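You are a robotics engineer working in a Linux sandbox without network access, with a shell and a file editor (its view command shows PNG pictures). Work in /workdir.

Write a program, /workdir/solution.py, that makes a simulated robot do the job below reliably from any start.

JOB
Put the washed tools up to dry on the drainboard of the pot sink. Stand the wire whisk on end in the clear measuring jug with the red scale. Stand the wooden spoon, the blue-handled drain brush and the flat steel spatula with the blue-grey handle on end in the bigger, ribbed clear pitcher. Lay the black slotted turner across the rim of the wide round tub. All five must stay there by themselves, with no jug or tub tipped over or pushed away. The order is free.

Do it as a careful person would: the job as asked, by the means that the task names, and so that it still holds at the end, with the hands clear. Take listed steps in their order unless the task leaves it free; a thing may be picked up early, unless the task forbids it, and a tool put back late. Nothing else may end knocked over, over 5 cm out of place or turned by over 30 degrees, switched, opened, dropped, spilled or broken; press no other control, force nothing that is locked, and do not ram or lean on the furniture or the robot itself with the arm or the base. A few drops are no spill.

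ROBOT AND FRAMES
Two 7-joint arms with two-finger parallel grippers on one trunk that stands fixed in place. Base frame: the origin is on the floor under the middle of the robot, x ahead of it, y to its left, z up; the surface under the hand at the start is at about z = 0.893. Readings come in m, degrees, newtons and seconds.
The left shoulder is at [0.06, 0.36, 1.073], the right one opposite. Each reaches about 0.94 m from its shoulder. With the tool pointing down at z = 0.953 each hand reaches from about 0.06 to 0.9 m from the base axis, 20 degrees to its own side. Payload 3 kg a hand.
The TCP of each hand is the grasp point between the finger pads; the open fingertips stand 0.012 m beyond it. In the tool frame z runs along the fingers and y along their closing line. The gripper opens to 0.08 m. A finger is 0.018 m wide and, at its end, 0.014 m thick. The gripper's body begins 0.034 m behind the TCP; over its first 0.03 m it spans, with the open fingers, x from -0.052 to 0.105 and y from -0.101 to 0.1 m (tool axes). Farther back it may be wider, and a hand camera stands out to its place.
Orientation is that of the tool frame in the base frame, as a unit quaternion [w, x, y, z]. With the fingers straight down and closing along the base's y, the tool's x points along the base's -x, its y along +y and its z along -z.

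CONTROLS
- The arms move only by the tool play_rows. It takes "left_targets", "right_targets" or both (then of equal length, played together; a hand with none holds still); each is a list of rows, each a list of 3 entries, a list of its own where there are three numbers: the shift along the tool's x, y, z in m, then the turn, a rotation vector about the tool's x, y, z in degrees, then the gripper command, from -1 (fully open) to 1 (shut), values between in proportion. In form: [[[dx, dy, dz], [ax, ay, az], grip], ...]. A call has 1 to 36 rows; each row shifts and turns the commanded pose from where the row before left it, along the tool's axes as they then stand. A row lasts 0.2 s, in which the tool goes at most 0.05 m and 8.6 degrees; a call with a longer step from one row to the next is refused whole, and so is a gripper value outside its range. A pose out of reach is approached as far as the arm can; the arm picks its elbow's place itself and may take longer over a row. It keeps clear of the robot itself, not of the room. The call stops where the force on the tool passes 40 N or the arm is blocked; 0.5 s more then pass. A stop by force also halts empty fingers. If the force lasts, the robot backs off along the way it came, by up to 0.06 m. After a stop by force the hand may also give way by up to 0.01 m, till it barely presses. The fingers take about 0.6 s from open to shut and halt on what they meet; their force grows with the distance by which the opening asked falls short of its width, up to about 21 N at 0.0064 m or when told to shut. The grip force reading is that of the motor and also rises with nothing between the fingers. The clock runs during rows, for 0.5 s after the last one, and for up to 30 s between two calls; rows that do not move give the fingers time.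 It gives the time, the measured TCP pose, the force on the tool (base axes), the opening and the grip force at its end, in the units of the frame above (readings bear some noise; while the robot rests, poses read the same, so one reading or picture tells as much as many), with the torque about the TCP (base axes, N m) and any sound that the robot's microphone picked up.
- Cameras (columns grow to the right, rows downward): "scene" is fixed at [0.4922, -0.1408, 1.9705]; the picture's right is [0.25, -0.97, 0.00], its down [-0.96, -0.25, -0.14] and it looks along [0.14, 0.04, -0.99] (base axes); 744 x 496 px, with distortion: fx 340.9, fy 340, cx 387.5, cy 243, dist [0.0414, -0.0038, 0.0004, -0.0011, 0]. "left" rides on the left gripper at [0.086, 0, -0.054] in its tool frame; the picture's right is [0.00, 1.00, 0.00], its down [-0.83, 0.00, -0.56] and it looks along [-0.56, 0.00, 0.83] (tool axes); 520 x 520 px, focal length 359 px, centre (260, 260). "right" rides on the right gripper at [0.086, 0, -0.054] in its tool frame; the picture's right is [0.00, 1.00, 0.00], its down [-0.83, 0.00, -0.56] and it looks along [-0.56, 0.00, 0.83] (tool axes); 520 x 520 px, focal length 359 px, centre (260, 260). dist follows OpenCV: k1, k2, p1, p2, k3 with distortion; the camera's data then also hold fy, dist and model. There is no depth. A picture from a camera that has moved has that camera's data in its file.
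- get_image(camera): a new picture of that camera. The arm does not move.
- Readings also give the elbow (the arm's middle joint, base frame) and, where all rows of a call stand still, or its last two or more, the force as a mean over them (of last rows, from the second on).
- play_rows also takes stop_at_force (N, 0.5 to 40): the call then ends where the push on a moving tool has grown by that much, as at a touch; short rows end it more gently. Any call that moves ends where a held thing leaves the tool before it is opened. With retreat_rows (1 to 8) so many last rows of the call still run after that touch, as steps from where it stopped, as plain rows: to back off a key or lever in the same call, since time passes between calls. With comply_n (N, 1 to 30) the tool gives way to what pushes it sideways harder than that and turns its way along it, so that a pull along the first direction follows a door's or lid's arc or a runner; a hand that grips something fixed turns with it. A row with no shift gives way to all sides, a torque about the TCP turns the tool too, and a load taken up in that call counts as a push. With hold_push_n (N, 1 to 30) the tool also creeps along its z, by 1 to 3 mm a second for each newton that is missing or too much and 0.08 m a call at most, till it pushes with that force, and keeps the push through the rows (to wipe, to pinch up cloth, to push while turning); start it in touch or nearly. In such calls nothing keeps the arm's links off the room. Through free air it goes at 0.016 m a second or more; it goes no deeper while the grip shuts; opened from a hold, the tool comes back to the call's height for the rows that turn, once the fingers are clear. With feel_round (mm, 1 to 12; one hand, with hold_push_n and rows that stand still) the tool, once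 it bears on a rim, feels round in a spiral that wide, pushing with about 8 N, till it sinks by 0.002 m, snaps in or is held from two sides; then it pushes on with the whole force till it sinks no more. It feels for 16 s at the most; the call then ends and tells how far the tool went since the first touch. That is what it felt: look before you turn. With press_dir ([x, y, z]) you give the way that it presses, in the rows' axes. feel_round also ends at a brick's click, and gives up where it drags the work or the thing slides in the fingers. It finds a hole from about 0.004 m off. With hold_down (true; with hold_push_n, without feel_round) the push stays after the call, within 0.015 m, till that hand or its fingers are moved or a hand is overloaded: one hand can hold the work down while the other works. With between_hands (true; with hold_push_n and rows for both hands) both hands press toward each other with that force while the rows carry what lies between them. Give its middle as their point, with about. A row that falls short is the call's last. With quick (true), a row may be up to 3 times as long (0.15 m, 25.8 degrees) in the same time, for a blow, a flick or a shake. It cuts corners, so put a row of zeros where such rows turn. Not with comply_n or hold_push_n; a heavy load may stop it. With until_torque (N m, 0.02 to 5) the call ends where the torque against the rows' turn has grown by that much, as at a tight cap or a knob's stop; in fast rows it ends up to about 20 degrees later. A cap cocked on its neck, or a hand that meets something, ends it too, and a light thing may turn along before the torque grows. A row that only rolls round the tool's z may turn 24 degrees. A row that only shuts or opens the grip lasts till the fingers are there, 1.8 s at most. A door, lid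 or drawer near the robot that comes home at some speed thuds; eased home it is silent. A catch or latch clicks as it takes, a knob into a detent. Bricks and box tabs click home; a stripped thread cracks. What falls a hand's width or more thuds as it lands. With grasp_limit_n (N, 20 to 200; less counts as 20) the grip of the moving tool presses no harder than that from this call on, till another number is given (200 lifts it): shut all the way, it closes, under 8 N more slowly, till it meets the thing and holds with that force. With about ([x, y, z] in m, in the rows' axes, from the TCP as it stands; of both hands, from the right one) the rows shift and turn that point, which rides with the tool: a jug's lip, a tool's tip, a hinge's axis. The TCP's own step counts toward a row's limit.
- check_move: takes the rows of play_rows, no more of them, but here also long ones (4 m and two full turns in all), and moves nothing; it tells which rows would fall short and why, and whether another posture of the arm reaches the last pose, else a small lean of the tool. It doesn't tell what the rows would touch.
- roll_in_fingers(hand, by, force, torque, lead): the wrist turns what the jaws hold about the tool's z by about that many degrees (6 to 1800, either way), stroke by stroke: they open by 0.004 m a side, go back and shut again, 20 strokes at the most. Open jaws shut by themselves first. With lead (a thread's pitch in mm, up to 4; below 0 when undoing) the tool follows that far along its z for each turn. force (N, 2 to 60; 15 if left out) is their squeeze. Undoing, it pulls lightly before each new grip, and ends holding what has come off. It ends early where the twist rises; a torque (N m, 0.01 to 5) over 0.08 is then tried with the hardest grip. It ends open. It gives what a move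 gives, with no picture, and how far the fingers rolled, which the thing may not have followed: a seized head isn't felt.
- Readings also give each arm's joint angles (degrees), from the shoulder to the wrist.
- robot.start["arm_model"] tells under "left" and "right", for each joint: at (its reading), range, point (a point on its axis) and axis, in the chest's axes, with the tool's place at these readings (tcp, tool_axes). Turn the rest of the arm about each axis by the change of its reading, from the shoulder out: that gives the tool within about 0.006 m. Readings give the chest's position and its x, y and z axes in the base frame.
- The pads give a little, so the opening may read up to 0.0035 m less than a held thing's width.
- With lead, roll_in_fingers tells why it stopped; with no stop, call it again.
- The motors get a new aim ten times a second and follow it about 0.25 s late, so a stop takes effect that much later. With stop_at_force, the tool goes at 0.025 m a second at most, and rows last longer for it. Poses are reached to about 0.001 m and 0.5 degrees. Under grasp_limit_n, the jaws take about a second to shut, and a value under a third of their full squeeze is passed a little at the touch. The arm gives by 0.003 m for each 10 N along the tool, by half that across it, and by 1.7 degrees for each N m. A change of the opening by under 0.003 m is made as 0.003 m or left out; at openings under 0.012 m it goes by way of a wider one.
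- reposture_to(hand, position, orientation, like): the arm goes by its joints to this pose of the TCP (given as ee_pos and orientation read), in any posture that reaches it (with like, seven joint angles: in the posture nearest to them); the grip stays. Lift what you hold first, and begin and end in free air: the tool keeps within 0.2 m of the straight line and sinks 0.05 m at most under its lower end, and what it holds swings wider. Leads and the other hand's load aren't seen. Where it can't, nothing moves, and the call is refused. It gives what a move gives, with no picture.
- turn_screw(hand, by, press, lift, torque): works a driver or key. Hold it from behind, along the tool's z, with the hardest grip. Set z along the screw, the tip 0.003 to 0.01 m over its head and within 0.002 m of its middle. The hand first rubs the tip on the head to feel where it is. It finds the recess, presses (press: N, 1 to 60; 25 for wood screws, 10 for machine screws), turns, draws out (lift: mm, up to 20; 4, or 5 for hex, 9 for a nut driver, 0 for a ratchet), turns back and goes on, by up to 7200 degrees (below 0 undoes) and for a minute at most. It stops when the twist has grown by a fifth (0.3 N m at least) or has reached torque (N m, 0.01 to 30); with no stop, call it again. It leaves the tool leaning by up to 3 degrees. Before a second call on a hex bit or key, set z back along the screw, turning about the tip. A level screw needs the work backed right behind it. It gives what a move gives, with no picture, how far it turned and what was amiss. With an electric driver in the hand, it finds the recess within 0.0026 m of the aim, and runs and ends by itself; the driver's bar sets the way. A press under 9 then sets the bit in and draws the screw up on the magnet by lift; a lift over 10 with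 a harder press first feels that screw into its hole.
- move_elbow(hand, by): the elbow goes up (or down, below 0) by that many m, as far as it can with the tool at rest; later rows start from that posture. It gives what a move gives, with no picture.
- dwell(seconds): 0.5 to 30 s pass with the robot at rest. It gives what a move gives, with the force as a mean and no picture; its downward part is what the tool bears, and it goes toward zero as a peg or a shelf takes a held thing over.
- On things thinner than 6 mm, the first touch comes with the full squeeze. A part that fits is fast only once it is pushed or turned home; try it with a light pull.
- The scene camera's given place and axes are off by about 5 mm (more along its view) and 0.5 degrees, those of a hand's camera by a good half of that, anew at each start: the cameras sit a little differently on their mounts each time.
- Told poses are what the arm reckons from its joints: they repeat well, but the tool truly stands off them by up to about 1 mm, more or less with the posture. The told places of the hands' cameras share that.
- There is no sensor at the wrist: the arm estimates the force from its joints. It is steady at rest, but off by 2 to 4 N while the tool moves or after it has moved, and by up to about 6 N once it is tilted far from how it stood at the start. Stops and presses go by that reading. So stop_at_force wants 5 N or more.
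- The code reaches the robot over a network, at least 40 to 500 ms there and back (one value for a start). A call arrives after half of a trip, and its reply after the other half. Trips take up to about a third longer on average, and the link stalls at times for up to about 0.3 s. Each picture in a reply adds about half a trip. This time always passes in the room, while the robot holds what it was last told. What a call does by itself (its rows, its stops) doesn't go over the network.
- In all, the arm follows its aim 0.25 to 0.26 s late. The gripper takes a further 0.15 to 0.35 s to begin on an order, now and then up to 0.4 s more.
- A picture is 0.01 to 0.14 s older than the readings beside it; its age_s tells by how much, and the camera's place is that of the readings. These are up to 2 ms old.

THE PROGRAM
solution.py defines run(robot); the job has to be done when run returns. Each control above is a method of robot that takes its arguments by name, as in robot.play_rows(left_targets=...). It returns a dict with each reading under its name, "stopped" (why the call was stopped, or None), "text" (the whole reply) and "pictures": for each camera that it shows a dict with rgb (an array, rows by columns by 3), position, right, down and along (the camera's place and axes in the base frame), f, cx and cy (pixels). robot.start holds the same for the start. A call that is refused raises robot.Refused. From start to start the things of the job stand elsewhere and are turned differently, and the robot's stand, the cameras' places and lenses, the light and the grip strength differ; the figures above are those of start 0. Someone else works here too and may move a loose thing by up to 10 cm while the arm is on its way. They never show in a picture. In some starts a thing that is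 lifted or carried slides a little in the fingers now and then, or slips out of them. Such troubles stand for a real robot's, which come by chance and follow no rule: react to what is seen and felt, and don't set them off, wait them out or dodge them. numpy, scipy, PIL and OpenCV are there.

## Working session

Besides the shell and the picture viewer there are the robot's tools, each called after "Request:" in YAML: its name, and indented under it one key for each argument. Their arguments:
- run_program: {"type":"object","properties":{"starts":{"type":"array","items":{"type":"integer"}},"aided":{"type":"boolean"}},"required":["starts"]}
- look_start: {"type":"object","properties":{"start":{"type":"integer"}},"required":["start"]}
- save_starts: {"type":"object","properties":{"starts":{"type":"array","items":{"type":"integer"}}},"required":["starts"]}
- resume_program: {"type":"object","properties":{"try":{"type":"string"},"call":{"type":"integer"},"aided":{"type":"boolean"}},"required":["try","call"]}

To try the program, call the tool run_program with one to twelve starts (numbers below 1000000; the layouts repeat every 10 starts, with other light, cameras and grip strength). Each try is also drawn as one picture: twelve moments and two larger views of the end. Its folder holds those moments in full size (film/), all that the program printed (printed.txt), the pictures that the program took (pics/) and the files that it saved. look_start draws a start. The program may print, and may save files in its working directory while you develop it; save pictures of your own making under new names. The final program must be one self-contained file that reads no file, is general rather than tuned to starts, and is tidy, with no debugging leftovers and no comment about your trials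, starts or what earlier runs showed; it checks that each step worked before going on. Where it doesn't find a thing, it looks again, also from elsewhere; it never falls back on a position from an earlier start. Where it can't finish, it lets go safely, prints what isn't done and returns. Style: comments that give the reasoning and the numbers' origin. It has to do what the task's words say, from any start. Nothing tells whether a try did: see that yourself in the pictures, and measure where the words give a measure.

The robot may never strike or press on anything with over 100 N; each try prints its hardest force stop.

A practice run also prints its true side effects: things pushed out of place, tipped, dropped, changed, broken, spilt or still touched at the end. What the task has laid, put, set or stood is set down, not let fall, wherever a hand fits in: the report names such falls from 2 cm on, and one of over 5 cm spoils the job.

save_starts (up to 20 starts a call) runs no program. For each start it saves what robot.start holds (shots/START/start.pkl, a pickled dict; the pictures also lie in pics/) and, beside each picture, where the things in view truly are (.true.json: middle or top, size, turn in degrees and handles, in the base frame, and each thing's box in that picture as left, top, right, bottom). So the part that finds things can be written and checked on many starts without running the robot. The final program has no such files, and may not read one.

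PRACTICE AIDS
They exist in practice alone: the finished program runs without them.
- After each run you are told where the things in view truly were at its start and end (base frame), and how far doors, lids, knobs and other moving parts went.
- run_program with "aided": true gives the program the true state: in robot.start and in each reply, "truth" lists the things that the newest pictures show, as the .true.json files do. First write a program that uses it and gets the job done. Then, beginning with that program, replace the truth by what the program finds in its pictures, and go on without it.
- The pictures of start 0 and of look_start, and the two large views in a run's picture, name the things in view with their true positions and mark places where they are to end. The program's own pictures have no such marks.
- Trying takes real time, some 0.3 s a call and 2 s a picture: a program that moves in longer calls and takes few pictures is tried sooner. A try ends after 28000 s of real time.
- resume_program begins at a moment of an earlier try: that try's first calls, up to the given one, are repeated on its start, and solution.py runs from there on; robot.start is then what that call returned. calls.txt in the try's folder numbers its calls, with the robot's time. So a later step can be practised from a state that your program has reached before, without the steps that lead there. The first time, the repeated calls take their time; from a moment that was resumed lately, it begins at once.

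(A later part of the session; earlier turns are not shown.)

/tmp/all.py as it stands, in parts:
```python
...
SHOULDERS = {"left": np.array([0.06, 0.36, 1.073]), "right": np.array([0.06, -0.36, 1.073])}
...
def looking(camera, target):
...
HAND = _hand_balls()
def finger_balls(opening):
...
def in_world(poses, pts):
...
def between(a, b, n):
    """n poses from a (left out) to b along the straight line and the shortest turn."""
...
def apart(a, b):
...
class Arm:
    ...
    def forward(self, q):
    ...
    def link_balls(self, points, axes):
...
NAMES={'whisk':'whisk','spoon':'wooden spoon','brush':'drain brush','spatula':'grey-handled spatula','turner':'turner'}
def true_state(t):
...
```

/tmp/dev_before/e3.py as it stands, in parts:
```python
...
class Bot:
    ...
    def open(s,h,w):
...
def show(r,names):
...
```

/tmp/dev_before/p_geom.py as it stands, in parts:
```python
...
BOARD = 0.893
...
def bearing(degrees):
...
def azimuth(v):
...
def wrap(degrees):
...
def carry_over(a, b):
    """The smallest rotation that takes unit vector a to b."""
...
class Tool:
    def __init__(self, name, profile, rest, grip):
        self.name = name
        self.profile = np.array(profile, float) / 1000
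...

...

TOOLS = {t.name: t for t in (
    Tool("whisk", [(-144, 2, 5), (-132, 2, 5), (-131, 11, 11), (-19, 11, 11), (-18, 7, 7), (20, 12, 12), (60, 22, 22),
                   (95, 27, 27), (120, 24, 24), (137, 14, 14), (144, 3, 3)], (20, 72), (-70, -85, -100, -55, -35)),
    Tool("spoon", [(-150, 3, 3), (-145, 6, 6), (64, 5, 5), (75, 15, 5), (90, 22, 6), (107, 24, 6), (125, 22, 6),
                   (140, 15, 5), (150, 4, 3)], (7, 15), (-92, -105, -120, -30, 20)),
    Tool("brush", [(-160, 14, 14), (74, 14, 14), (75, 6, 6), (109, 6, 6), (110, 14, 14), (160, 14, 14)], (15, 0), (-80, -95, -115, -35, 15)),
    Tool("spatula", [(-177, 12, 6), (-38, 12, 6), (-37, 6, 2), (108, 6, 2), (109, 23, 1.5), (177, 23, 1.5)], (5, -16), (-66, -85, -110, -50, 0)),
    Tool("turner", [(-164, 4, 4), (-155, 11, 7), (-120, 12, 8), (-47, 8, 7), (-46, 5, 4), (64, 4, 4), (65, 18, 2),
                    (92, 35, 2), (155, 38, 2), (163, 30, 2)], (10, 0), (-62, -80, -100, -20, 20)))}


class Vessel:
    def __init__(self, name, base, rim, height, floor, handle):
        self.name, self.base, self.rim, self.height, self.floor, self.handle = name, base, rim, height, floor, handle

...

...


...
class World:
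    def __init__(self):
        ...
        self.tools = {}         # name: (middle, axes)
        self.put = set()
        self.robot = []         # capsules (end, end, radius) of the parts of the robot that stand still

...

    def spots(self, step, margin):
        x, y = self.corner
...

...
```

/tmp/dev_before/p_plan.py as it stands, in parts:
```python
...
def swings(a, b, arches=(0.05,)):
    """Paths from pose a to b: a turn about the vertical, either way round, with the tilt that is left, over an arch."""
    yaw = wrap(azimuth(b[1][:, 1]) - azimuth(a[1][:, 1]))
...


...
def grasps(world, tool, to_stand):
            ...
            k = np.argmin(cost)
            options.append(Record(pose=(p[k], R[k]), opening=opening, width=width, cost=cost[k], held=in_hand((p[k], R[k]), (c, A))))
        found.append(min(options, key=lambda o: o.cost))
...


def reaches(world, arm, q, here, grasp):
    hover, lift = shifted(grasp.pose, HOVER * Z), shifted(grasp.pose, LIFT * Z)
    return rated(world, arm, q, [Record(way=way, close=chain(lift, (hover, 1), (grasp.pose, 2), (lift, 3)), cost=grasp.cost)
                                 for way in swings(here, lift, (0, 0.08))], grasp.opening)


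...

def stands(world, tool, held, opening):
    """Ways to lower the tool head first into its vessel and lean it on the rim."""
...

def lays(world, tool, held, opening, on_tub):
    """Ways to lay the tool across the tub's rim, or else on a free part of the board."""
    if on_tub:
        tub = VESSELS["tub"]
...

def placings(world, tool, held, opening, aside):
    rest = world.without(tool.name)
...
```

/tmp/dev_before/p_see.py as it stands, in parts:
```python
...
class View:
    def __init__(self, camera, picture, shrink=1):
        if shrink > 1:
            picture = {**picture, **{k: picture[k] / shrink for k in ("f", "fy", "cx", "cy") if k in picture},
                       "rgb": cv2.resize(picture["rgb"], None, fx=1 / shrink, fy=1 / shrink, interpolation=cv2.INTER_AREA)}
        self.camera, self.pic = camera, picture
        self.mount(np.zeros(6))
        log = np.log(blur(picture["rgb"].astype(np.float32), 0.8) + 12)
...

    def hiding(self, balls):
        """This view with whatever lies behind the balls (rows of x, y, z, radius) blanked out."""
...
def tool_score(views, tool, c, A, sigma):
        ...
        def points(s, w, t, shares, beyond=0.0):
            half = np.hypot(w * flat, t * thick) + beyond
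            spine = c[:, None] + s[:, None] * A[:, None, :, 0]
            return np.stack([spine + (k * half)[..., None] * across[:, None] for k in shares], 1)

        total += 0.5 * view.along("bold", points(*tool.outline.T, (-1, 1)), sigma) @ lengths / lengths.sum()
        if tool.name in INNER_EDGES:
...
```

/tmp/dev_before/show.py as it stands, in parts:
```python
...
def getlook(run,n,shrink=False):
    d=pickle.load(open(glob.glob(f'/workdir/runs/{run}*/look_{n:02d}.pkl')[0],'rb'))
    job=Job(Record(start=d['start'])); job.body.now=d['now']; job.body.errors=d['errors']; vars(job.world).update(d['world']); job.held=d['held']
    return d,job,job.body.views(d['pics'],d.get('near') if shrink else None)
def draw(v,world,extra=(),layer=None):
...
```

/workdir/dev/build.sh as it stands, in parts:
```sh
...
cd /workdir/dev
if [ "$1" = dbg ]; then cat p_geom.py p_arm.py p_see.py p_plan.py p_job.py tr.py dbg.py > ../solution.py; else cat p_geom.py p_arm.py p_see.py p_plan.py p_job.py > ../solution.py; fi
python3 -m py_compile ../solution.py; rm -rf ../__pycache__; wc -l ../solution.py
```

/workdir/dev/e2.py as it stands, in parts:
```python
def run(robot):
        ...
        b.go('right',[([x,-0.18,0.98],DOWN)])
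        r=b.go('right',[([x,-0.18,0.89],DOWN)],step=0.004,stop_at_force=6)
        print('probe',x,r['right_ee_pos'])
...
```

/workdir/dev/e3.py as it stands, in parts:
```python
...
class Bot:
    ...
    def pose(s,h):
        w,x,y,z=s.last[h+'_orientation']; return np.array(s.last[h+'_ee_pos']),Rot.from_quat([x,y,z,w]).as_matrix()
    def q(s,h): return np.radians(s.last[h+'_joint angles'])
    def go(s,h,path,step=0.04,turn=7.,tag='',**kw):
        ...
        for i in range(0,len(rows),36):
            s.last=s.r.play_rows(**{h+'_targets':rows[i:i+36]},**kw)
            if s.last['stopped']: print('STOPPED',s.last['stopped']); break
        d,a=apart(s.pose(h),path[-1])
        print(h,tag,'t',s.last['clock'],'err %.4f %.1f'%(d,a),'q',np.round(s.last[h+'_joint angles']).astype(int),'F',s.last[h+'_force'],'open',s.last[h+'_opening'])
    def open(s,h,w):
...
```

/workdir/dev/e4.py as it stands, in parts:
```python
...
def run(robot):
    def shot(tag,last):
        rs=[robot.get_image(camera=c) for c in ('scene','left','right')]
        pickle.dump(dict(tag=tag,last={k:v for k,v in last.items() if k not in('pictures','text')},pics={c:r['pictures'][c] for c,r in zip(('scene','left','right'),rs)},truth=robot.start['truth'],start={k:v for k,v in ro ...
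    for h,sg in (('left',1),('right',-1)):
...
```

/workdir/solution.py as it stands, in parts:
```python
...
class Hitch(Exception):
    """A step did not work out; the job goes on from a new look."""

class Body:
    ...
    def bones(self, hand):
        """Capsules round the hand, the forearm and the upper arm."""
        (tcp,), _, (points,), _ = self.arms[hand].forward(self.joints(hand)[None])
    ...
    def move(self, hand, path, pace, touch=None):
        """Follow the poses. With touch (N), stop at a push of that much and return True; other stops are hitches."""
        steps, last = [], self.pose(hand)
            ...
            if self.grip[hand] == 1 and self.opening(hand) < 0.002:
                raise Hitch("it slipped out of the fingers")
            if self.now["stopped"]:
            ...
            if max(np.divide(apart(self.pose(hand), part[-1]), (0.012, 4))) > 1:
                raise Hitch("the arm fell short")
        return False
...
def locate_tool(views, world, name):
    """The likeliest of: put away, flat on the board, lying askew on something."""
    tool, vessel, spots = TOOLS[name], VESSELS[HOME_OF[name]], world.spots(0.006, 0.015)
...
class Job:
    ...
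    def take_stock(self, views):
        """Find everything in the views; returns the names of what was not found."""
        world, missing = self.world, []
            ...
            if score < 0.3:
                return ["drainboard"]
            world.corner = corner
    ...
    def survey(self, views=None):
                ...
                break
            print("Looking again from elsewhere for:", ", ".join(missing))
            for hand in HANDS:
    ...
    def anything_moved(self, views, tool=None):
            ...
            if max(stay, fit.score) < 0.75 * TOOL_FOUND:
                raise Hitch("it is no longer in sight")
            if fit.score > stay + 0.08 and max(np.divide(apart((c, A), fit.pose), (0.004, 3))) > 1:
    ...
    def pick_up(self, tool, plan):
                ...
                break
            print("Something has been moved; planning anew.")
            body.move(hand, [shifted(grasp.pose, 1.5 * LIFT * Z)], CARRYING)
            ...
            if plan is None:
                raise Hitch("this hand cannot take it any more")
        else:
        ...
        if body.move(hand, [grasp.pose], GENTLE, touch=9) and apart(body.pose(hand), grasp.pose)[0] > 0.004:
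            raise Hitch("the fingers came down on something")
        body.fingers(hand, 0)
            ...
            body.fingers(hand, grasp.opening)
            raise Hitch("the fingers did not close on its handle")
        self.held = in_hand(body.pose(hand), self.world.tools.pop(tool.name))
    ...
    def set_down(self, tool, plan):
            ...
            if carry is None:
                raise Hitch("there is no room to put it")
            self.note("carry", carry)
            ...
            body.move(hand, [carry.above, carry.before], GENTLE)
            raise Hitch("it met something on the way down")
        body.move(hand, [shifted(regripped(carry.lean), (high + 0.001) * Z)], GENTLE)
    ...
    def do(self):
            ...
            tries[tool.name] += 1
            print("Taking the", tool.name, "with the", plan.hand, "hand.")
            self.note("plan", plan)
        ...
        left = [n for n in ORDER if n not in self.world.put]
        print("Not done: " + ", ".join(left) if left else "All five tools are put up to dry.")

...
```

View /tmp/m.png

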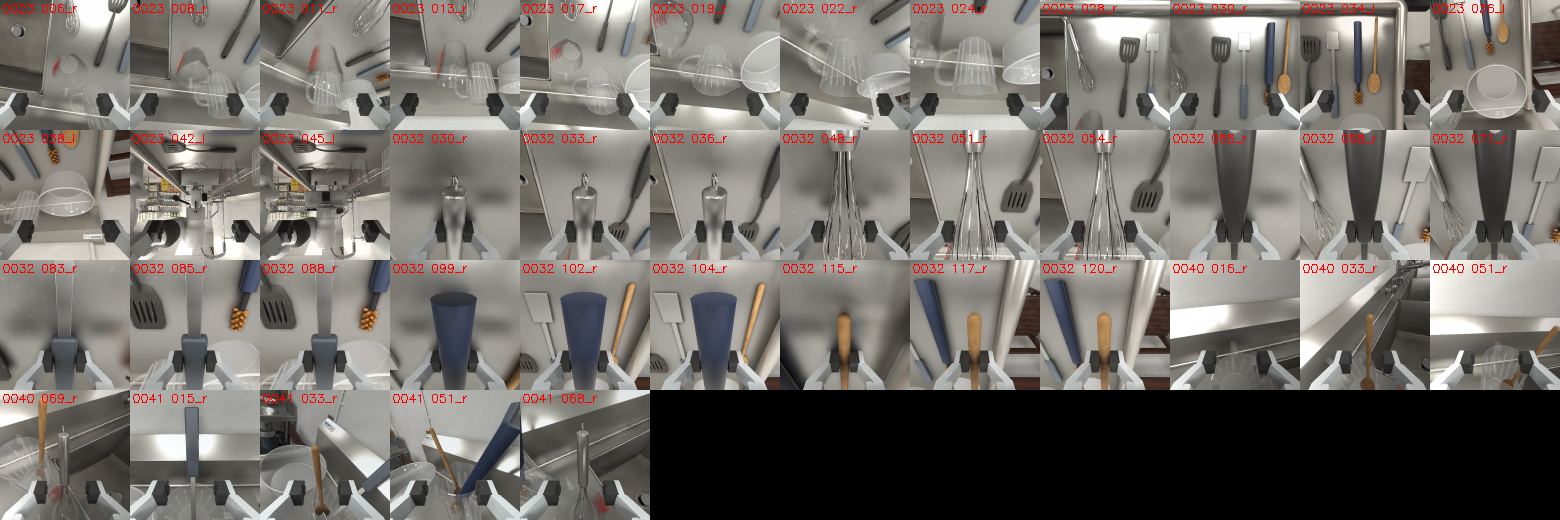

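```bash
cd /workdir/dev && python3 - <<'E'
import re
def sub(f,a,b,n=1):
    s=open(f).read(); assert s.count(a)>=1,(f,a); open(f,'w').write(s.replace(a,b) if n==0 else s.replace(a,b,n))
g='p_geom.py'
sub(g,"def __init__(self, name, profile, rest, grip):\n        self.name = name","def __init__(self, name, profile, bulge, rest, grip):\n        self.name, self.bulge = name, bulge")
s=open(g).read()
a=s.index('TOOLS = {'); b=s.index('class Vessel')
s=s[:a]+'''TOOLS = {t.name: t for t in (
    Tool("whisk", [(-144, 2, 5), (-132, 2, 5), (-131, 10.3, 10.3), (-19, 10.3, 10.3), (-18, 7, 7), (20, 12, 12), (60, 22, 22),
                   (95, 27, 27), (120, 24, 24), (137, 14, 14), (144, 3, 3)], 0.15, (20, 72), (-70, -85, -100, -55, -35)),
    Tool("spoon", [(-150, 3, 3), (-146, 5.7, 5.7), (-140, 6.3, 6.3), (-80, 6.2, 6.2), (-10, 5.6, 5.6), (64, 5.1, 5), (75, 15, 5),
                   (90, 22, 6), (107, 24, 6), (125, 22, 6), (140, 15, 5), (150, 4, 3)], 0.4, (7, 15), (-92, -105, -120, -30, 20)),
    Tool("brush", [(-160, 14.5, 14.5), (74, 14.5, 14.5), (75, 6, 6), (109, 6, 6), (110, 14.5, 14.5), (160, 14.5, 14.5)],
         0.3, (15, 0), (-80, -95, -115, -35, 15)),
    Tool("spatula", [(-177, 12.6, 6), (-38, 12.6, 6), (-37, 5.8, 2), (108, 5.8, 2), (109, 23.5, 2), (177, 23.5, 2)],
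         0.85, (5, -16), (-66, -85, -110, -50, 0)),
    Tool("turner", [(-164, 4, 4), (-158, 11.6, 7), (-130, 12.3, 8), (-112, 11.9, 8), (-70, 9.6, 7), (-47, 8.7, 7), (-46, 4.5, 4),
                    (64, 4.4, 4), (65, 18, 2), (92, 35, 2), (155, 38, 2), (163, 30, 2)], 0.4, (10, 0), (-62, -80, -100, -20, 20)))}


'''+s[b:]
open(g,'w').write(s)
sub(g,"        self.put = set()\n","")
sub(g,"    def spots(self, step, margin):",'''    def is_put(self, name):
        """Whether the tool is where the job wants it."""
        if name not in self.tools or HOME_OF[name] not in self.vessels:
            return False
        (c, A), half, vessel = self.tools[name], TOOLS[name].half, VESSELS[HOME_OF[name]]
        place = self.vessels[vessel.name]
        if name == "turner":
            along, across = (c[:2] - place[:2]) @ A[:2, :2]
            chord = np.sqrt(max(vessel.rim ** 2 - across ** 2, 0))
            return abs(across) < 0.07 and abs(along) + chord + 0.008 < half and abs(A[2, 0]) < 0.1 and c[2] > BOARD + vessel.height - 0.01
        foot = c + half * A[:, 0]
        return A[2, 0] < -0.7 and vessel.room(place, foot) > -0.01 and foot[2] < BOARD + vessel.height / 2

    @property
    def put(self):
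        return set(filter(self.is_put, self.tools))

    def spots(self, step, margin):''')

v='p_see.py'
sub(v,'''    def __init__(self, camera, picture, shrink=1):
        if shrink > 1:
            picture = {**picture, **{k: picture[k] / shrink for k in ("f", "fy", "cx", "cy") if k in picture},
                       "rgb": cv2.resize(picture["rgb"], None, fx=1 / shrink, fy=1 / shrink, interpolation=cv2.INTER_AREA)}
        self.camera, self.pic = camera, picture
''','''    def __init__(self, camera, picture, near=False):
        self.camera, self.pic, self.near = camera, picture, near
''')
sub(v,"    def hiding(self, balls):",'''    def shrunk(self, times):
        picture = {**self.pic, **{k: self.pic[k] / times for k in ("f", "fy", "cx", "cy") if k in self.pic}}
        picture["rgb"], free = (cv2.resize(image, None, fx=1 / times, fy=1 / times, interpolation=cv2.INTER_AREA)
                                for image in (self.pic["rgb"], self.free))
        view = View(self.camera, picture, self.near)
        view.place, view.axes, view.free = self.place, self.axes, free
        return view

    def hiding(self, balls):''')
sub(v,'''            spine = c[:, None] + s[:, None] * A[:, None, :, 0]
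''','''            spine = c[:, None] + s[:, None] * A[:, None, :, 0]
            if view.near:
                spine += tool.bulge * t[:, None] * np.cross(A[:, :, 0], across)[:, None]
''')

p='p_plan.py'
s=open(p).read()
a=s.index('def stands('); b=s.index('def lays(')
s=s[:a]+'''def stands(world, tool, load):
    """Ways to lower the tool head first into its vessel and lean it on the rim."""
    held, opening = load.held, load.opening
    vessel = VESSELS[HOME_OF[tool.name]]
    place, outside, put = world.vessels[vessel.name], world.without(vessel.name), world.put
    to_come = any(HOME_OF[n] == vessel.name and n not in put and n != tool.name for n in TOOLS)
    facing = azimuth(place[:2] - SHOULDERS["right"][:2])
    skin = held[0] + tool.skin @ held[1].T
    head = skin.reshape(-1, 8, 3)[15 + np.argmax(tool.skin[120::8, 1])]
    feet = at_height(place[:2] + disc(vessel.base - 0.01, 0.004), BOARD + vessel.floor + 0.001)
    shunned = sum(4 * crowding(np.linalg.norm((feet - spot)[:, :2], axis=1), 0.025, 0) for spot in load.snags)
    found = []
    for heading in facing + np.arange(-90, 91, 15):
        R = np.column_stack([Z, bearing(heading - 90), bearing(heading)]) @ carry_over(held[1][:, 0], -X)
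        tip = R @ (held[0] + tool.half * held[1][:, 0])
        outline = at_height((feet[:, None] + head @ R.T - tip)[..., :2], BOARD + 0.02)
        gap = np.minimum(outside.gap(outline + np.arange(0, 0.22, 0.02)[:, None, None, None] * Z).min((0, 2)),
                         vessel.room(place, outline).min(1))
        tight, cramped = 10 * crowding(gap, 0.009, -0.004), 5 * crowding(hand_gap(world, (feet - tip, R), opening), 0.015, 0.003)
        entering = tight + 100 * (0.025 - gap.clip(0, 0.025)) + shunned
        resting = tight + 100 * (0.03 - (feet[:, :2] - place[:2]) @ bearing(facing)[:2])
        entry = np.argmin(entering + cramped)
        k = np.argmin(resting + cramped) if to_come else entry
        cost = entering[entry] + to_come * resting[k] + abs(wrap(heading - facing)) / (40 if to_come else 120)
        if cost > NO_WAY / 2:
            continue
        bottom, leans = (feet[entry] - tip, R), []
        for toward in heading + np.arange(-180, 180, 15):
            start = feet[k] - tip - (not to_come) * max(gap[k] - 0.005, 0) * bearing(toward), R
            p, tilted = leaning(tool, held, start, toward, np.arange(0, 36.0))
            pts = in_world((p, tilted), skin)
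            at_rim = np.abs(pts[..., 2] - BOARD - vessel.height + 0.02) < 0.025
            n = max(np.argmax(np.append(np.where(at_rim, vessel.room(place, pts), 1).min(1) < 0.001, True)) - 1, 0)
            lean = p[n], tilted[n]
            clear = shifted(lean, 0.01 * Z - 0.07 * lean[1][:, 2])
            tail = chain(bottom, (lean, 3), (clear, 3))
            (poses,), (turns,) = stack([[bottom] + tail])
            extra = (5 * crowding(hand_gap(world, (poses, turns), opening).min(), 0.02, 0.003)
                     + 4 * crowding(outside.gap(in_world((poses[:4], turns[:4]), skin)).min() - min(gap[k], 0), 0.006, -0.002)
                     + (1.5 * (1 - np.cos(np.radians(toward - facing))) if to_come else 0.4 * (1 - np.cos(np.radians(toward - heading)))))
            if vessel.name == "pitcher" and "jug" in world.vessels and "whisk" not in put:
                extra += 3 * max(0, 1 - abs(wrap(toward - azimuth(world.vessels["jug"] - place))) / 70)
            leans.append(Record(lean=lean, clear=clear, tail=tail, cost=cost + extra))
        tips = np.array([0, -15, 15])
        for tip_by, *tipped in zip(tips, *leaning(tool, held, bottom, heading, tips)):
            above = shifted(tipped, (vessel.height + 0.025) * Z)
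            before = shifted(above, -0.13 * bearing(heading))
            lead = chain(before, (above, 5), (bottom, 5))
            (poses,), (turns,) = stack([lead])
            extra = (5 * crowding(hand_gap(world, (poses, turns), opening).min(), 0.02, 0.003) + abs(tip_by) / 30
                     + 4 * crowding(world.gap(in_world((poses, turns), skin)).min() - min(gap[entry], 0), 0.006, -0.002))
            found += [Record(before=before, above=above, bottom=bottom, lean=o.lean, clear=o.clear, close=lead + o.tail, cost=o.cost + extra)
                      for o in sorted(leans, key=lambda o: o.cost)[:3]]
    return found


'''+s[b:]
s=s.replace('''def lays(world, tool, held, opening, on_tub):
    """Ways to lay the tool across the tub's rim, or else on a free part of the board."""
''','''def lays(world, tool, load, on_tub):
    """Ways to lay the tool across the tub's rim, or else on a free part of the board."""
    held, opening = load.held, load.opening
''')
s=s.replace("Record(pose=(p[k], R[k]), opening=opening, width=width, cost=cost[k], held=in_hand((p[k], R[k]), (c, A))))",
 "Record(pose=(p[k], R[k]), opening=opening, width=width, cost=cost[k], held=in_hand((p[k], R[k]), (c, A)), snags=[]))")
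s=s[:s.index('def placings(')]+'''def placings(world, tool, load, aside):
    rest = world.without(tool.name)
    found = lays(rest, tool, load, not aside) if aside or tool.name == "turner" else stands(rest, tool, load)
    return sorted((o for o in found if o.cost < NO_WAY / 2), key=lambda o: o.cost)


def first_passable(stance, options, limit, lead=()):
    """The first of the options under the limit that the robot's own check passes, after the lead; it asks about six at most."""
    return next((o for o in options[:6] if o.cost < limit and stance.can_follow([*lead, *o.way, *o.close])), None)


def best_carry(stance, tool, load, ends, limit=NO_WAY / 2, reach=None):
    """The cheapest of the placings, with a way to it, that costs less than the limit, or None."""
    joints, here, lead = (reach.joints, reach.close[-1], reach.way) if reach else (stance.joints, stance.pose, ())
    best = None
    for k in range(0, len(ends), 20):
        if ends[k].cost + 0.5 > limit:
            break
        options = [Record(**vars(o), way=way) for o in ends[k:k + 20] for way in swings(here, o.before, (0.02, 0.11))]
        options = rated(stance.world.without(tool.name), stance.arm, joints, options, load.opening, tool, load.held)
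        option = first_passable(stance, options, limit, lead)
        if option:
            best, limit = option, option.cost
    return best


def best_plan(world, stances, tool, aside=False):
    """The cheapest arm and grasp with which the tool can also be put away (or aside), or None."""
    best, limit = None, NO_WAY / 2
    for grasp in grasps(world, tool, not aside and tool.name != "turner")[:4]:
        if grasp.cost + 6 > limit:
            break
        ends = placings(world, tool, grasp, aside)
        for stance in stances:
            reach = first_passable(stance, reaches(stance, grasp), limit)
            carry = reach and best_carry(stance, tool, grasp, ends, limit - reach.cost, reach)
            if carry:
                limit = reach.cost + carry.cost
                best = Record(hand=stance.arm.side, grasp=grasp, way=reach.way, carry=carry, aside=aside, cost=limit)
    return best
'''
s=s.replace('''def reaches(world, arm, q, here, grasp):
    hover, lift = shifted(grasp.pose, HOVER * Z), shifted(grasp.pose, LIFT * Z)
    return rated(world, arm, q, [Record(way=way, close=chain(lift, (hover, 1), (grasp.pose, 2), (lift, 3)), cost=grasp.cost)
                                 for way in swings(here, lift, (0, 0.08))], grasp.opening)
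''','''def reaches(stance, grasp):
    hover, lift = shifted(grasp.pose, HOVER * Z), shifted(grasp.pose, LIFT * Z)
    options = [Record(way=way, close=chain(lift, (hover, 1), (grasp.pose, 2), (lift, 3)), cost=grasp.cost)
               for way in swings(stance.pose, lift, (0, 0.08))]
    return rated(stance.world, stance.arm, stance.joints, options, grasp.opening)
''')
open(p,'w').write(s)
E
cat > p_job.py <<'E'


ORDER = ("turner", "brush", "spoon", "spatula", "whisk")
HANDS = ("right", "left")
LOOKOUTS = [{hand: (x, side * y, z) for hand, side in zip(HANDS, (-1, 1))}
            for x, y, z in ((0.46, 0.56, 1.42), (0.30, 0.30, 1.48), (0.62, 0.45, 1.48))]
HOME_JOINTS = [-9, -13, -10, 86, 13, 107, -88]
BRISK, CARRYING, GENTLE, CREEPING = (0.045, 8), (0.03, 5), (0.012, 2.5), (0.0015, 1)
VESSEL_FOUND, TOOL_FOUND, TOOL_SURE = 0.3, 0.4, 0.55
ASKEW = [(0, 0.03), (0.03, 0), (0, 0.07), (0.07, 0), (0, 0.13), (0.13, 0), (0, 0.2), (0.2, 0), (0.1, 0.1)]


class Hitch(Exception):
    """A step did not work out; the job goes on from a new look."""


def other(hand):
    return HANDS[hand == "right"]


def lookout(hand, number=0, target=None):
    camera = np.array(LOOKOUTS[number][hand])
    return looking(camera, (0.62, 0.02 * np.sign(camera[1]), 0.93) if target is None else target)


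class Body:
    def __init__(self, robot):
        self.robot, self.now = robot, robot.start
        self.arms = {hand: Arm(robot.start, hand) for hand in HANDS}
        self.grip = dict.fromkeys(HANDS, -1.0)
        self.errors = {camera: np.zeros(6) for camera in MOUNT_PLAY}

    def pose(self, hand):
        return np.array(self.now[hand + "_ee_pos"]), Rot.from_quat(np.roll(self.now[hand + "_orientation"], -1)).as_matrix()

    def joints(self, hand):
        return np.radians(self.now[hand + "_joint angles"])

    def opening(self, hand):
        return self.now[hand + "_opening"]

    def holds(self, hand):
        return self.grip[hand] == 1 and self.opening(hand) > 0.002

    def bones(self, hand):
        """Capsules round the hand, the forearm and the upper arm."""
        (tcp,), _, (points,), _ = self.arms[hand].forward(self.joints(hand)[None])
        return [(0.7 * tcp + 0.3 * points[5], points[5], 0.11), (points[5], points[3], 0.08), (points[3], points[1], 0.08)]

    def views(self, pictures, near=None):
        balls = []
        for hand in HANDS:
            own = np.vstack([HAND, finger_balls(self.opening(hand))])
            _, _, points, axes = self.arms[hand].forward(self.joints(hand)[None])
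            balls += [np.column_stack([in_world(self.pose(hand), own[:, :3]), own[:, 3] + 0.002]),
                      np.column_stack([self.arms[hand].link_balls(points, axes)[0], Arm.LINK_RADII])]
            balls += [np.column_stack([np.linspace(a, b, 8), np.full(8, 0.06)]) for a, b, _ in self.bones(hand)[1:]]
        return [View(camera, picture, camera == near).mount(self.errors[camera]).hiding(np.vstack(balls))
                for camera, picture in pictures.items()]

    def look(self, near=None):
        return self.views({camera: self.robot.get_image(camera=camera)["pictures"][camera] for camera in MOUNT_PLAY}, near)

    def rows(self, hand, poses):
        return {hand + "_targets": [
            [(a[1].T @ (b[0] - a[0])).tolist(), Rot.from_matrix(a[1].T @ b[1]).as_rotvec(degrees=True).tolist(), self.grip[hand]]
            for a, b in zip([self.pose(hand)] + poses, poses)]}

    def can_follow(self, hand, path):
        stride = int(np.ceil(len(path) / 36))
        try:
            return hand + " hand would fall short" not in self.robot.check_move(**self.rows(hand, path[::-stride][::-1]))
        except self.robot.Refused:
            return False

    def move(self, hand, path, pace, touch=None):
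        """Follow the poses. With touch (N), stop at a push of that much and return True; other stops are hitches."""
        steps, last = [], self.pose(hand)
        for pose in path:
            steps += between(last, pose, max(1, int(np.ceil(max(np.divide(apart(last, pose), pace))))))
            last = pose
        # Rows are made from every so many poses, so that finely cut paths are not slower than coarse ones.
        rows_to, last = [], self.pose(hand)
        for pose, following in zip(steps, steps[1:] + [None]):
            if following is None or max(np.divide(apart(last, following), pace)) > 1.05:
                rows_to.append(pose)
                last = pose
        for k in range(0, len(rows_to), 35):
            part, held = rows_to[k:k + 35], self.holds(hand)
            part = between(self.pose(hand), part[0], 2) + part[1:]
            self.now = self.robot.play_rows(**self.rows(hand, part), **({"stop_at_force": touch} if touch else {}))
            if held and not self.holds(hand):
                raise Hitch("it slipped out of the fingers")
            if self.now["stopped"]:
                if touch:
                    return True
                raise Hitch(self.now["stopped"])
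            if max(np.divide(apart(self.pose(hand), part[-1]), (0.012, 4))) > 1:
                raise Hitch("the arm fell short")
        return False

    def fingers(self, hand, opening):
        self.grip[hand] = float(1 - opening / 0.04)
        self.now = self.robot.play_rows(**self.rows(hand, [self.pose(hand)]))

    def swing_to(self, hand, pose):
        quaternion = np.roll(Rot.from_matrix(pose[1]).as_quat(), 1)
        self.now = self.robot.reposture_to(hand=hand, position=pose[0].tolist(), orientation=quaternion.tolist(), like=HOME_JOINTS)


def behind(views, world, names):
    balls = [TOOLS[name].balls(world.tools[name]) for name in names if name in world.tools]
    return [view.hiding(np.vstack(balls)) for view in views] if balls else views


def far(views):
    return [view for view in views if not view.near]


def coarse(views):
    return [view.shrunk(4) if view.near else view for view in views]


def locate_vessel(views, world, name):
    spots = world.spots(0.006, VESSELS[name].base)
    for neighbour, place in world.without(name).vessels.items():
        spots = spots[np.linalg.norm(spots - place[:2], axis=1) > VESSELS[neighbour].base + VESSELS[name].base]
    return find_vessel(views, VESSELS[name], spots, world.vessels.get(name))


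def locate_tool(views, world, name):
    """The likeliest of: put away, flat on the board, lying askew on something."""
    tool, vessel, spots = TOOLS[name], VESSELS[HOME_OF[name]], world.spots(0.006, 0.015)
    fits = [find_lying(views, world, tool, spots)]
    place = world.vessels.get(vessel.name)
    if place is not None and name == "turner":
        fits.append(find_lying(views, world, tool, place[:2] + disc(0.14, 0.006), [(vessel.height, vessel.height)]))
    elif place is not None:
        fits.append(find_standing(views, tool, vessel, place))
    if max(f.score for f in fits) < TOOL_SURE:
        fits.append(find_lying(views, world, tool, spots, ASKEW))
        fits[-1].score -= 0.04
    return max(fits, key=lambda f: f.score)


def revise_vessel(views, world, name):
    """Returns (whether it is seen, whether it has a new place)."""
    old = world.vessels.get(name)
    stay = 0 if old is None else vessel_score(views, VESSELS[name], old[None], 1.0)[0]
    place, score = locate_vessel(views, world, name)
    if score < max(VESSEL_FOUND, stay + 0.1):
        return stay > 0.75 * VESSEL_FOUND, False
    world.vessels[name] = place
    if old is None:
        return True, True
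    for inside in (n for n in world.tools if HOME_OF[n] == name and world.tools[n][0][2] > BOARD + 0.08):
        world.tools[inside] = shifted(world.tools[inside], at_height((place - old)[:2], 0))
    return True, np.linalg.norm((place - old)[:2]) > 0.008


def revise_tool(views, world, name, least, margin):
    """Returns (whether it is seen, whether it has a new pose)."""
    old = world.tools.get(name)
    stay = 0 if old is None else tool_score(views, TOOLS[name], old[0][None], old[1][None], 1.0)[0]
    fit = locate_tool(views, world, name)
    if fit.score < max(least, stay + margin):
        return stay > least, False
    world.tools[name] = fit.pose
    return True, old is None or np.linalg.norm(TOOLS[name].balls(old) - TOOLS[name].balls(fit.pose), axis=1).max() > 0.006


class Job:
    def __init__(self, robot):
        self.body, self.world, self.load = Body(robot), World(), None

    def attempt(self, step, *arguments):
        try:
            step(*arguments)
            return True
        except (Hitch, self.body.robot.Refused) as why:
            print("Hitch:", why)
            return False

    def stance(self, hand):
        body, world = self.body, copy.copy(self.world)
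        world.robot = body.bones(other(hand)) + [(s - 0.3 * Z, s + 0.05 * Z, 0.08) for s in SHOULDERS.values()]
        return Record(arm=body.arms[hand], joints=body.joints(hand), pose=body.pose(hand), world=world,
                      can_follow=lambda path: body.can_follow(hand, path))

    def take_stock(self, views):
        """Find everything in the views; returns the names of what was not found."""
        world = self.world
        if world.corner is None:
            corner, score = find_corner(views)
            if score < 0.3:
                return ["drainboard"]
            world.corner = corner
        clear = behind(views, world, world.put)
        missing = [name for name in ("tub", "jug", "pitcher") if not revise_vessel(clear, world, name)[0]]
        for name in ("brush", "spoon", "spatula", "turner", "whisk"):
            if revise_tool(views, world, name, TOOL_FOUND, 0)[0]:
                views = behind(views, world, [name])
            else:
                missing.append(name)
        return missing

    def survey(self, views=None):
        body = self.body
        missing = self.take_stock(views or body.look())
        for number in range(1, len(LOOKOUTS)):
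            if not missing:
                break
            print("Looking again from elsewhere for:", ", ".join(missing))
            for hand in HANDS:
                self.attempt(body.swing_to, hand, lookout(hand, number))
            views = body.look()[1:]
            for hand in HANDS:
                self.attempt(body.swing_to, hand, lookout(hand))
            missing = self.take_stock(views + body.look()[:1])
        self.world = self.world.without(*missing)

    def begin(self):
        body = self.body
        first = body.views({hand: body.robot.start["pictures"][hand] for hand in HANDS})
        for hand in HANDS:
            self.attempt(body.swing_to, hand, lookout(hand))
        views = body.look()
        for _ in range(2):
            self.take_stock(views)
            body.errors = mount_errors(views + first, self.world, body.errors)
            views = [view.mount(body.errors[view.camera]) for view in views]
            self.world = World()
        self.survey(views)

    def others_moved(self, views, tool):
        """Take note of whatever, apart from the tool, is clearly better seen elsewhere than at its known place."""
        world, views = self.world, far(views)
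        if self.load:
            views = [view.hiding(tool.balls(out_of_hand(self.body.pose(self.load.hand), self.load.held))) for view in views]
        clear = behind(views, world, world.put)
        moved = [revise_vessel(clear, world, name)[1] for name in list(world.vessels)]
        moved += [revise_tool(behind(views, world, set(world.tools) - {name}), world, name, TOOL_SURE - 0.05, 0.12)[1]
                  for name in list(world.tools) if name != tool.name]
        return any(moved)

    def pick_up(self, tool, plan):
        body, world, hand = self.body, self.world, plan.hand
        for _ in range(3):
            grasp = plan.grasp
            body.fingers(hand, grasp.opening)
            body.move(hand, plan.way, BRISK)
            body.move(hand, [shifted(grasp.pose, HOVER * Z)], CARRYING)
            views = body.look(hand)
            seen, moved = revise_tool(behind(coarse(views), world, set(world.tools) - {tool.name}), world, tool.name, 0.75 * TOOL_FOUND, 0.08)
            if not seen:
                raise Hitch("it is no longer in sight")
            if not (self.others_moved(views, tool) or moved):
                break
            print("Something has been moved; planning anew.")
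            body.move(hand, [shifted(grasp.pose, 1.5 * LIFT * Z)], CARRYING)
            plan = best_plan(world, [self.stance(hand)], tool, plan.aside)
            if plan is None:
                raise Hitch("this hand cannot take it any more")
        else:
            raise Hitch("things do not keep their places")
        if body.move(hand, [grasp.pose], GENTLE, touch=9) and apart(body.pose(hand), grasp.pose)[0] > 0.004:
            raise Hitch("the fingers came down on something")
        body.fingers(hand, 0)
        if abs(body.opening(hand) - grasp.width) > 0.006:
            body.fingers(hand, grasp.opening)
            raise Hitch("the fingers did not close on its handle")
        middle, axes = in_hand(body.pose(hand), world.tools.pop(tool.name))
        self.load = Record(hand=hand, held=(middle * (1, 0, 1), axes), opening=grasp.opening, snags=[])
        body.move(hand, [shifted(grasp.pose, LIFT * Z)], GENTLE)
        body.move(hand, plan.carry.way, CARRYING)

    def check_hold(self, views, tool):
        """Measure how the tool sits in the fingers; returns how far its tip has shifted."""
        here, old = self.body.pose(self.load.hand), self.load.held
        views = coarse(views) + [view for view in views if view.near]
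        c, A = out_of_hand(here, old)
        fit = find_held(views, tool, here, old)
        if fit.score > max(0.5 * TOOL_FOUND, tool_score(views, tool, c[None], A[None], 1.0)[0] + 0.02):
            self.load.held = in_hand(here, fit.pose)
        return np.linalg.norm(self.load.held[0] - old[0] + tool.half * (self.load.held[1] - old[1])[:, 0])

    def set_down(self, tool, aside):
        body, load, hand = self.body, self.load, self.load.hand
        views = body.look(hand)
        self.check_hold(views, tool)
        self.others_moved(views, tool)
        carry = best_carry(self.stance(hand), tool, load, placings(self.world, tool, load, aside))
        if carry is None:
            raise Hitch("there is no room to put it")
        body.move(hand, carry.way, CARRYING)
        body.move(hand, [carry.above], CARRYING)
        views, planned = body.look(hand), load.held
        if self.check_hold(views, tool) > 0.008 or self.others_moved(views, tool):
            body.move(hand, [carry.before], CARRYING)
            raise Hitch("the tool or its place has shifted")

        def regripped(pose):
            c, A = out_of_hand(pose, planned)
            R = A @ load.held[1].T
            return c - R @ load.held[0], R

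        bottom = regripped(carry.bottom)
        if not body.move(hand, [regripped(carry.above), shifted(bottom, 0.008 * Z)], GENTLE, touch=9):
            body.move(hand, [shifted(bottom, -0.02 * Z)], CREEPING, touch=7)
        high = body.pose(hand)[0][2] - bottom[0][2]
        if high > 0.018:
            c, A = out_of_hand(bottom, load.held)
            load.snags.append(c + tool.half * A[:, 0])
            body.move(hand, [carry.above, carry.before], GENTLE)
            raise Hitch("it met something on the way down")
        body.move(hand, [shifted(regripped(carry.lean), (high + 0.001) * Z)], GENTLE)
        body.fingers(hand, load.opening)
        self.world.tools[tool.name] = out_of_hand(body.pose(hand), load.held)
        body.move(hand, [shifted(regripped(carry.clear), high * Z)], GENTLE)

    def let_go(self, hand):
        """The last resort: lower what the hand holds until it bears on something, and only then open."""
        p, R = self.body.pose(hand)
        self.body.move(hand, [(at_height(p[:2], BOARD + 0.015), R)], GENTLE, touch=7)
        self.body.fingers(hand, self.load.opening)

    def withdraw(self, hand):
        body, s = self.body, self.stance(hand)
        outs = [shifted(s.pose, up * Z - back * s.pose[1][:, 2]) for up in (0.001, 0.12) for back in (0, 0.1)]
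        options = [Record(way=between(s.pose, out, 5) + way, close=[], cost=0) for out in outs for way in swings(out, lookout(hand), (0, 0.1))]
        options = rated(s.world, s.arm, s.joints, options, body.opening(hand))
        options.sort(key=lambda o: o.cost + np.abs(np.degrees(o.joints) - HOME_JOINTS).max() / 60)
        way = (first_passable(s, options, options[0].cost + 20) or options[0]).way
        body.move(hand, way[:5], CARRYING)
        body.move(hand, way[5:], BRISK)

    def put_away(self, tool, plan):
        body, hand = self.body, plan.hand
        print("Taking the", tool.name, "with the", hand, "hand.")
        self.attempt(self.pick_up, tool, plan)
        if body.holds(hand):
            self.attempt(body.swing_to, other(hand), lookout(other(hand), target=body.pose(hand)[0] - 0.15 * Z))
        for aside in [plan.aside] * 5 + [True] * 2:
            if body.holds(hand):
                self.attempt(self.set_down, tool, aside)
        if body.holds(hand):
            self.attempt(self.let_go, hand)
        self.load = None
        self.attempt(self.withdraw, hand)
        for side in (hand, other(hand)):
            self.attempt(body.swing_to, side, lookout(side))

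    def next_plan(self, names):
        stances = [self.stance(hand) for hand in HANDS]
        for aside, name in itertools.product((False, True), names):
            plan = best_plan(self.world, stances, TOOLS[name], aside)
            if plan:
                return TOOLS[name], plan
        return None, None

    def do(self):
        tries = dict.fromkeys(ORDER, 0)
        self.begin()
        while True:
            world = self.world
            tool, plan = self.next_plan([n for n in ORDER if n in world.tools and HOME_OF[n] in world.vessels
                                         and not world.is_put(n) and tries[n] < 6])
            if plan is None:
                break
            tries[tool.name] += 1
            self.put_away(tool, plan)
            self.survey()
        left = [n for n in ORDER if not self.world.is_put(n)]
        print("Not done: " + ", ".join(left) if left else "All five tools are put up to dry.")


def run(robot):
    Job(robot).do()
E
cat > dbg.py <<'E'


# ---- development harness ----
import pickle, time
np.set_printoptions(linewidth=200, suppress=True, precision=3)
_T = {}
_S = Record(job=None, n=0, checks=0, fails=0)
_log = open("log.txt", "w")
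def _say(*a): _print(*a, file=_log, flush=True)
_print = print
def print(*a):
    _print(*a); _say("##", *a)
class _Spy:
    def __init__(s, r): s.r, s.start, s.Refused, s.clock = r, r.start, r.Refused, 0; s.keep("", {}, r.start)
    def keep(s, k, a, reply):
        s.clock = reply.get("clock", s.clock)
        for o in reply.get("truth") or []: _T[o["name"]] = o
        if k == "check_move":
            _S.checks += 1
            if "short" in reply["text"]: _S.fails += 1; _say("  check:", reply["text"][:30], reply["text"][reply["text"].find("("):][:110])
        elif reply.get("stopped"):
            h = [x for x in HANDS if x + "_targets" in a]
            _say("  stop:", reply["stopped"][:70], *[(reply[x + "_ee_pos"], reply[x + "_force"]) for x in h])
        return reply
    def __getattr__(s, k): return lambda **a: s.keep(k, a, getattr(s.r, k)(**a))
def _tool(name, pose):
    c, A = pose; t = _T.get(NAMES[name])
    return f"c {c} lean {np.degrees(np.arccos(-A[2, 0])):.0f} to {azimuth(-A[:, 0]):.0f}" + (f" err {((c - t['centre']) * 1000).round()}" if t else "")
def _wrap(name, after, before=lambda *a: None):
    f = globals()[name]
    def g(*a):
        b = before(*a); r = f(*a); after(r, b, *a); return r
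    globals()[name] = g
_wrap("locate_tool", lambda r, b, *a: setattr(_S, "fit", r.score))
_wrap("locate_vessel", lambda r, b, *a: setattr(_S, "fit", r[1]))
def _after_vessel(r, old, views, world, name):
    if not _S.job.body.errors["left"].any(): return
    t = true_state(list(_T.values())).get(name); x = world.vessels.get(name)
    stay = 0 if old is None else vessel_score(views, VESSELS[name], old[None], 1.0)[0]
    if x is old and r[0]: _S.quiet.append(f"{name} {stay:.2f}/{_S.fit:.2f}")
    else: _say(f"  {name} {stay:.2f}/{_S.fit:.2f} {r[0]} {r[1]} at {x}" + ("" if t is None or x is None else f" err {((x - t)[:2] * 1000).round()}"))
_wrap("revise_vessel", _after_vessel, lambda v, w, n: w.vessels.get(n))
def _after_tool(r, old, views, world, name, least, margin):
    if not _S.job.body.errors["left"].any(): return
    stay = 0 if old is None else tool_score(views, TOOLS[name], old[0][None], old[1][None], 1.0)[0]
    if not r[1] and (r[0] or margin > 0.1): _S.quiet.append(f"{name} {stay:.2f}/{_S.fit:.2f}")
    else: _say(f"  {name} {stay:.2f}/{_S.fit:.2f} {r[0]} {r[1]} put={world.is_put(name)}", _tool(name, world.tools[name]) if name in world.tools else "")
_wrap("revise_tool", _after_tool, lambda v, w, n, *a: w.tools.get(n))
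def _after_held(r, b, views, tool, hand, old):
    c, A = out_of_hand(hand, old); h = in_hand(hand, r.pose); t = _T.get(NAMES[tool.name])
    _say(f"  held {tool_score(views, tool, c[None], A[None], 1.0)[0]:.2f}/{r.score:.2f}", _tool(tool.name, r.pose), f"olderr {((c - t['centre']) * 1000).round()}" if t else "",
         f"swivel {np.degrees(np.arcsin(old[1][2, 0] * np.sign(old[1][0, 0]))):.1f}>{np.degrees(np.arcsin(h[1][2, 0] * np.sign(h[1][0, 0]))):.1f} held {(h[0] * 1000).round()}")
_wrap("find_held", _after_held)
def _carry(c, tool, held):
    (m, A), (m2, A2) = out_of_hand(c.bottom, held), out_of_hand(c.lean, held); o = _S.job.world.vessels[HOME_OF[tool.name]][:2]
    return (f"cost {c.cost:.1f} head {azimuth(c.bottom[1][:, 2]):.0f} tip {apart(c.above, c.bottom)[1]:.0f} entry {(((m + tool.half * A[:, 0])[:2] - o) * 1000).round()}"
            f" foot {(((m2 + tool.half * A2[:, 0])[:2] - o) * 1000).round()} lean {np.degrees(np.arccos(-A2[2, 0])):.0f} to {azimuth(-A2[:, 0]):.0f} z {c.bottom[0][2]:.4f}")
_wrap("best_carry", lambda r, b, st, tool, load, *a: len(a) == 1 and _say("  carry", r and _carry(r, tool, load.held)))
_wrap("best_plan", lambda r, b, w, st, tool, *a: _say("  plan", tool.name, r and f"{r.hand} aside={r.aside} total {r.cost:.1f} grasp {r.grasp.cost:.1f} open {r.grasp.opening:.3f} held {(r.grasp.held[0] * 1000).round()} " + _carry(r.carry, tool, r.grasp.held), f"checks {_S.checks}/{_S.fails}"))
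def run(robot):
    robot = _Spy(robot); s = _S.job = Job(robot); _S.quiet = []
    def saving(near=None):
        if _S.quiet: _say("  same:", ", ".join(_S.quiet)); _S.quiet = []
        pics = {c: robot.get_image(camera=c)["pictures"][c] for c in MOUNT_PLAY}; _S.n += 1
        pickle.dump(dict(pics=pics, near=near, now={k: v for k, v in s.body.now.items() if k not in ("pictures", "text", "truth")}, truth=list(_T.values()), errors=s.body.errors,
                         world=dict(vars(s.world)), held=s.load and s.load.held, start={k: v for k, v in robot.start.items() if k not in ("pictures", "truth")}), open(f"look_{_S.n:02d}.pkl", "wb"))
        _say(f"-- look {_S.n} t={robot.clock} cpu={time.process_time():.0f}")
        return s.body.views(pics, near)
    s.body.look = saving
    s.do(); _say("  same:", ", ".join(_S.quiet))
E
python3 - <<'E'
s=open('/workdir/dev/show.py').read()
s=s.replace("vars(job.world).update(d['world'])","d['world'].pop('put',0); vars(job.world).update(d['world'])").replace("d.get('near') if shrink else None","d.get('near')")
open('/workdir/dev/show.py','w').write(s)
E
cat > /tmp/a.py <<'E'
exec(open('/workdir/dev/show.py').read())
for run,ns,name in [('008_start40',(3,4,6,8),'turner'),('008_start41',(3,4),'turner'),('008_start40',(14,15),'brush'),('008_start41',(7,8),'brush'),('008_start40',(18,19,21),'spoon'),('008_start41',(13,14),'spoon'),('008_start40',(26,27,29),'spatula')]:
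    first=None
    for n in ns:
        d,job,V=getlook(run,n); h=d['near']; first=first or d['held']; here=job.body.pose(h); t=TOOLS[name]
        T={o['name']:o for o in d['truth']}[NAMES[name]]; o=f'{run} {n} {name}'
        for views in (coarse(V)+[v for v in V if v.near],[v.shrunk(4) for v in V if v.near]+[v for v in V if v.near]):
            c,A=out_of_hand(here,first); f=find_held(views,t,here,first); hh=in_hand(here,f.pose)
            o+=f" | {tool_score(views,t,c[None],A[None],1.0)[0]:.2f}/{f.score:.2f} sw {np.degrees(np.arcsin(hh[1][2,0]*np.sign(hh[1][0,0]))):.1f} err {((f.pose[0]-T['centre'])@here[1]*1000).round()}"
        print(o,f"| old sw {np.degrees(np.arcsin(first[1][2,0]*np.sign(first[1][0,0]))):.1f}",((c-T['centre'])@here[1]*1000).round())
E
python3 /tmp/a.py
```

```text
008_start40 3 turner | 0.34/0.39 sw 2.4 err [ 1.  1. -6.] | 0.25/0.39 sw 3.2 err [-9.  1. -2.] | old sw 0.0 [ 1.  1. -1.]
008_start40 4 turner | 0.35/0.37 sw 3.3 err [ 0. -0. -7.] | 0.27/0.36 sw 2.0 err [-10.  -0.  -3.] | old sw 0.0 [ 0. -0. -1.]
008_start40 6 turner | 0.35/0.41 sw 1.1 err [-0. -1. -7.] | 0.26/0.37 sw 2.3 err [-10.  -1.  -3.] | old sw 0.0 [ 1. -1. -2.]
008_start40 8 turner | 0.35/0.37 sw -1.3 err [ 1. -0.  1.] | 0.29/0.39 sw 2.1 err [-8. -0. -3.] | old sw 0.0 [ 1. -0. -1.]
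008_start41 3 turner | 0.36/0.38 sw -2.0 err [-11.   0.  -6.] | 0.28/0.38 sw 0.7 err [-36.   0.  -3.] | old sw 0.1 [-3.  0. -2.]
008_start41 4 turner | 0.35/0.39 sw -2.5 err [-3.  0. -2.] | 0.29/0.38 sw 0.6 err [-37.   0.  -3.] | old sw 0.1 [-4.  0. -1.]
008_start40 14 brush | 0.44/0.46 sw 0.2 err [-0.  1.  1.] | 0.41/0.50 sw -0.9 err [19.  1.  5.] | old sw -0.3 [1. 1. 0.]
008_start40 15 brush | 0.34/0.36 sw -0.7 err [2. 1. 0.] | 0.40/0.46 sw 2.4 err [2. 1. 0.] | old sw -0.3 [ 2.  1. -0.]
008_start41 7 brush | 0.50/0.53 sw 0.6 err [ 2.  0. -1.] | 0.43/0.47 sw -0.4 err [-1.  0.  1.] | old sw 0.5 [ 5.  0. -1.]
008_start41 8 brush | 0.38/0.44 sw 0.9 err [-2.  1. -2.] | 0.36/0.46 sw 1.6 err [17.  1. -3.] | old sw 0.5 [ 6.  1. -2.]
008_start40 18 spoon | 0.46/0.49 sw 0.2 err [0. 0. 3.] | 0.45/0.53 sw -2.5 err [1. 0. 8.] | old sw 0.0 [0. 0. 1.]
008_start40 19 spoon | 0.38/0.45 sw -2.4 err [-1.  1. 10.] | 0.48/0.53 sw -7.0 err [ 4.  1. 12.] | old sw 0.0 [-1.  1.  1.]
008_start40 21 spoon | 0.38/0.45 sw -4.8 err [ 0.  1. 15.] | 0.47/0.54 sw -6.8 err [ 4.  1. 12.] | old sw 0.0 [0. 1. 1.]
008_start41 13 spoon | 0.54/0.56 sw 0.9 err [ 1.  1. -0.] | 0.41/0.53 sw -8.6 err [ 8.  1. 14.] | old sw 0.0 [1. 1. 1.]
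008_start41 14 spoon | 0.48/0.50 sw 0.1 err [-1.  2. -1.] | 0.37/0.46 sw -6.0 err [ 2.  2. 14.] | old sw 0.0 [ 2.  2. -0.]
008_start40 26 spatula | 0.62/0.70 sw 2.3 err [-10.   0.  -2.] | 0.78/0.99 sw -0.0 err [-19.   0.   0.] | old sw 0.1 [ 1.  0. -0.]
008_start40 27 spatula | 0.63/0.71 sw 2.3 err [-10.   0.  -2.] | 0.73/0.99 sw 0.2 err [-20.   0.   0.] | old sw 0.1 [1. 0. 0.]
008_start40 29 spatula | 0.69/0.75 sw 2.5 err [-5. -0. -2.] | 0.81/0.97 sw 0.9 err [-5. -0. -1.] | old sw 0.1 [ 5. -0.  1.]
```

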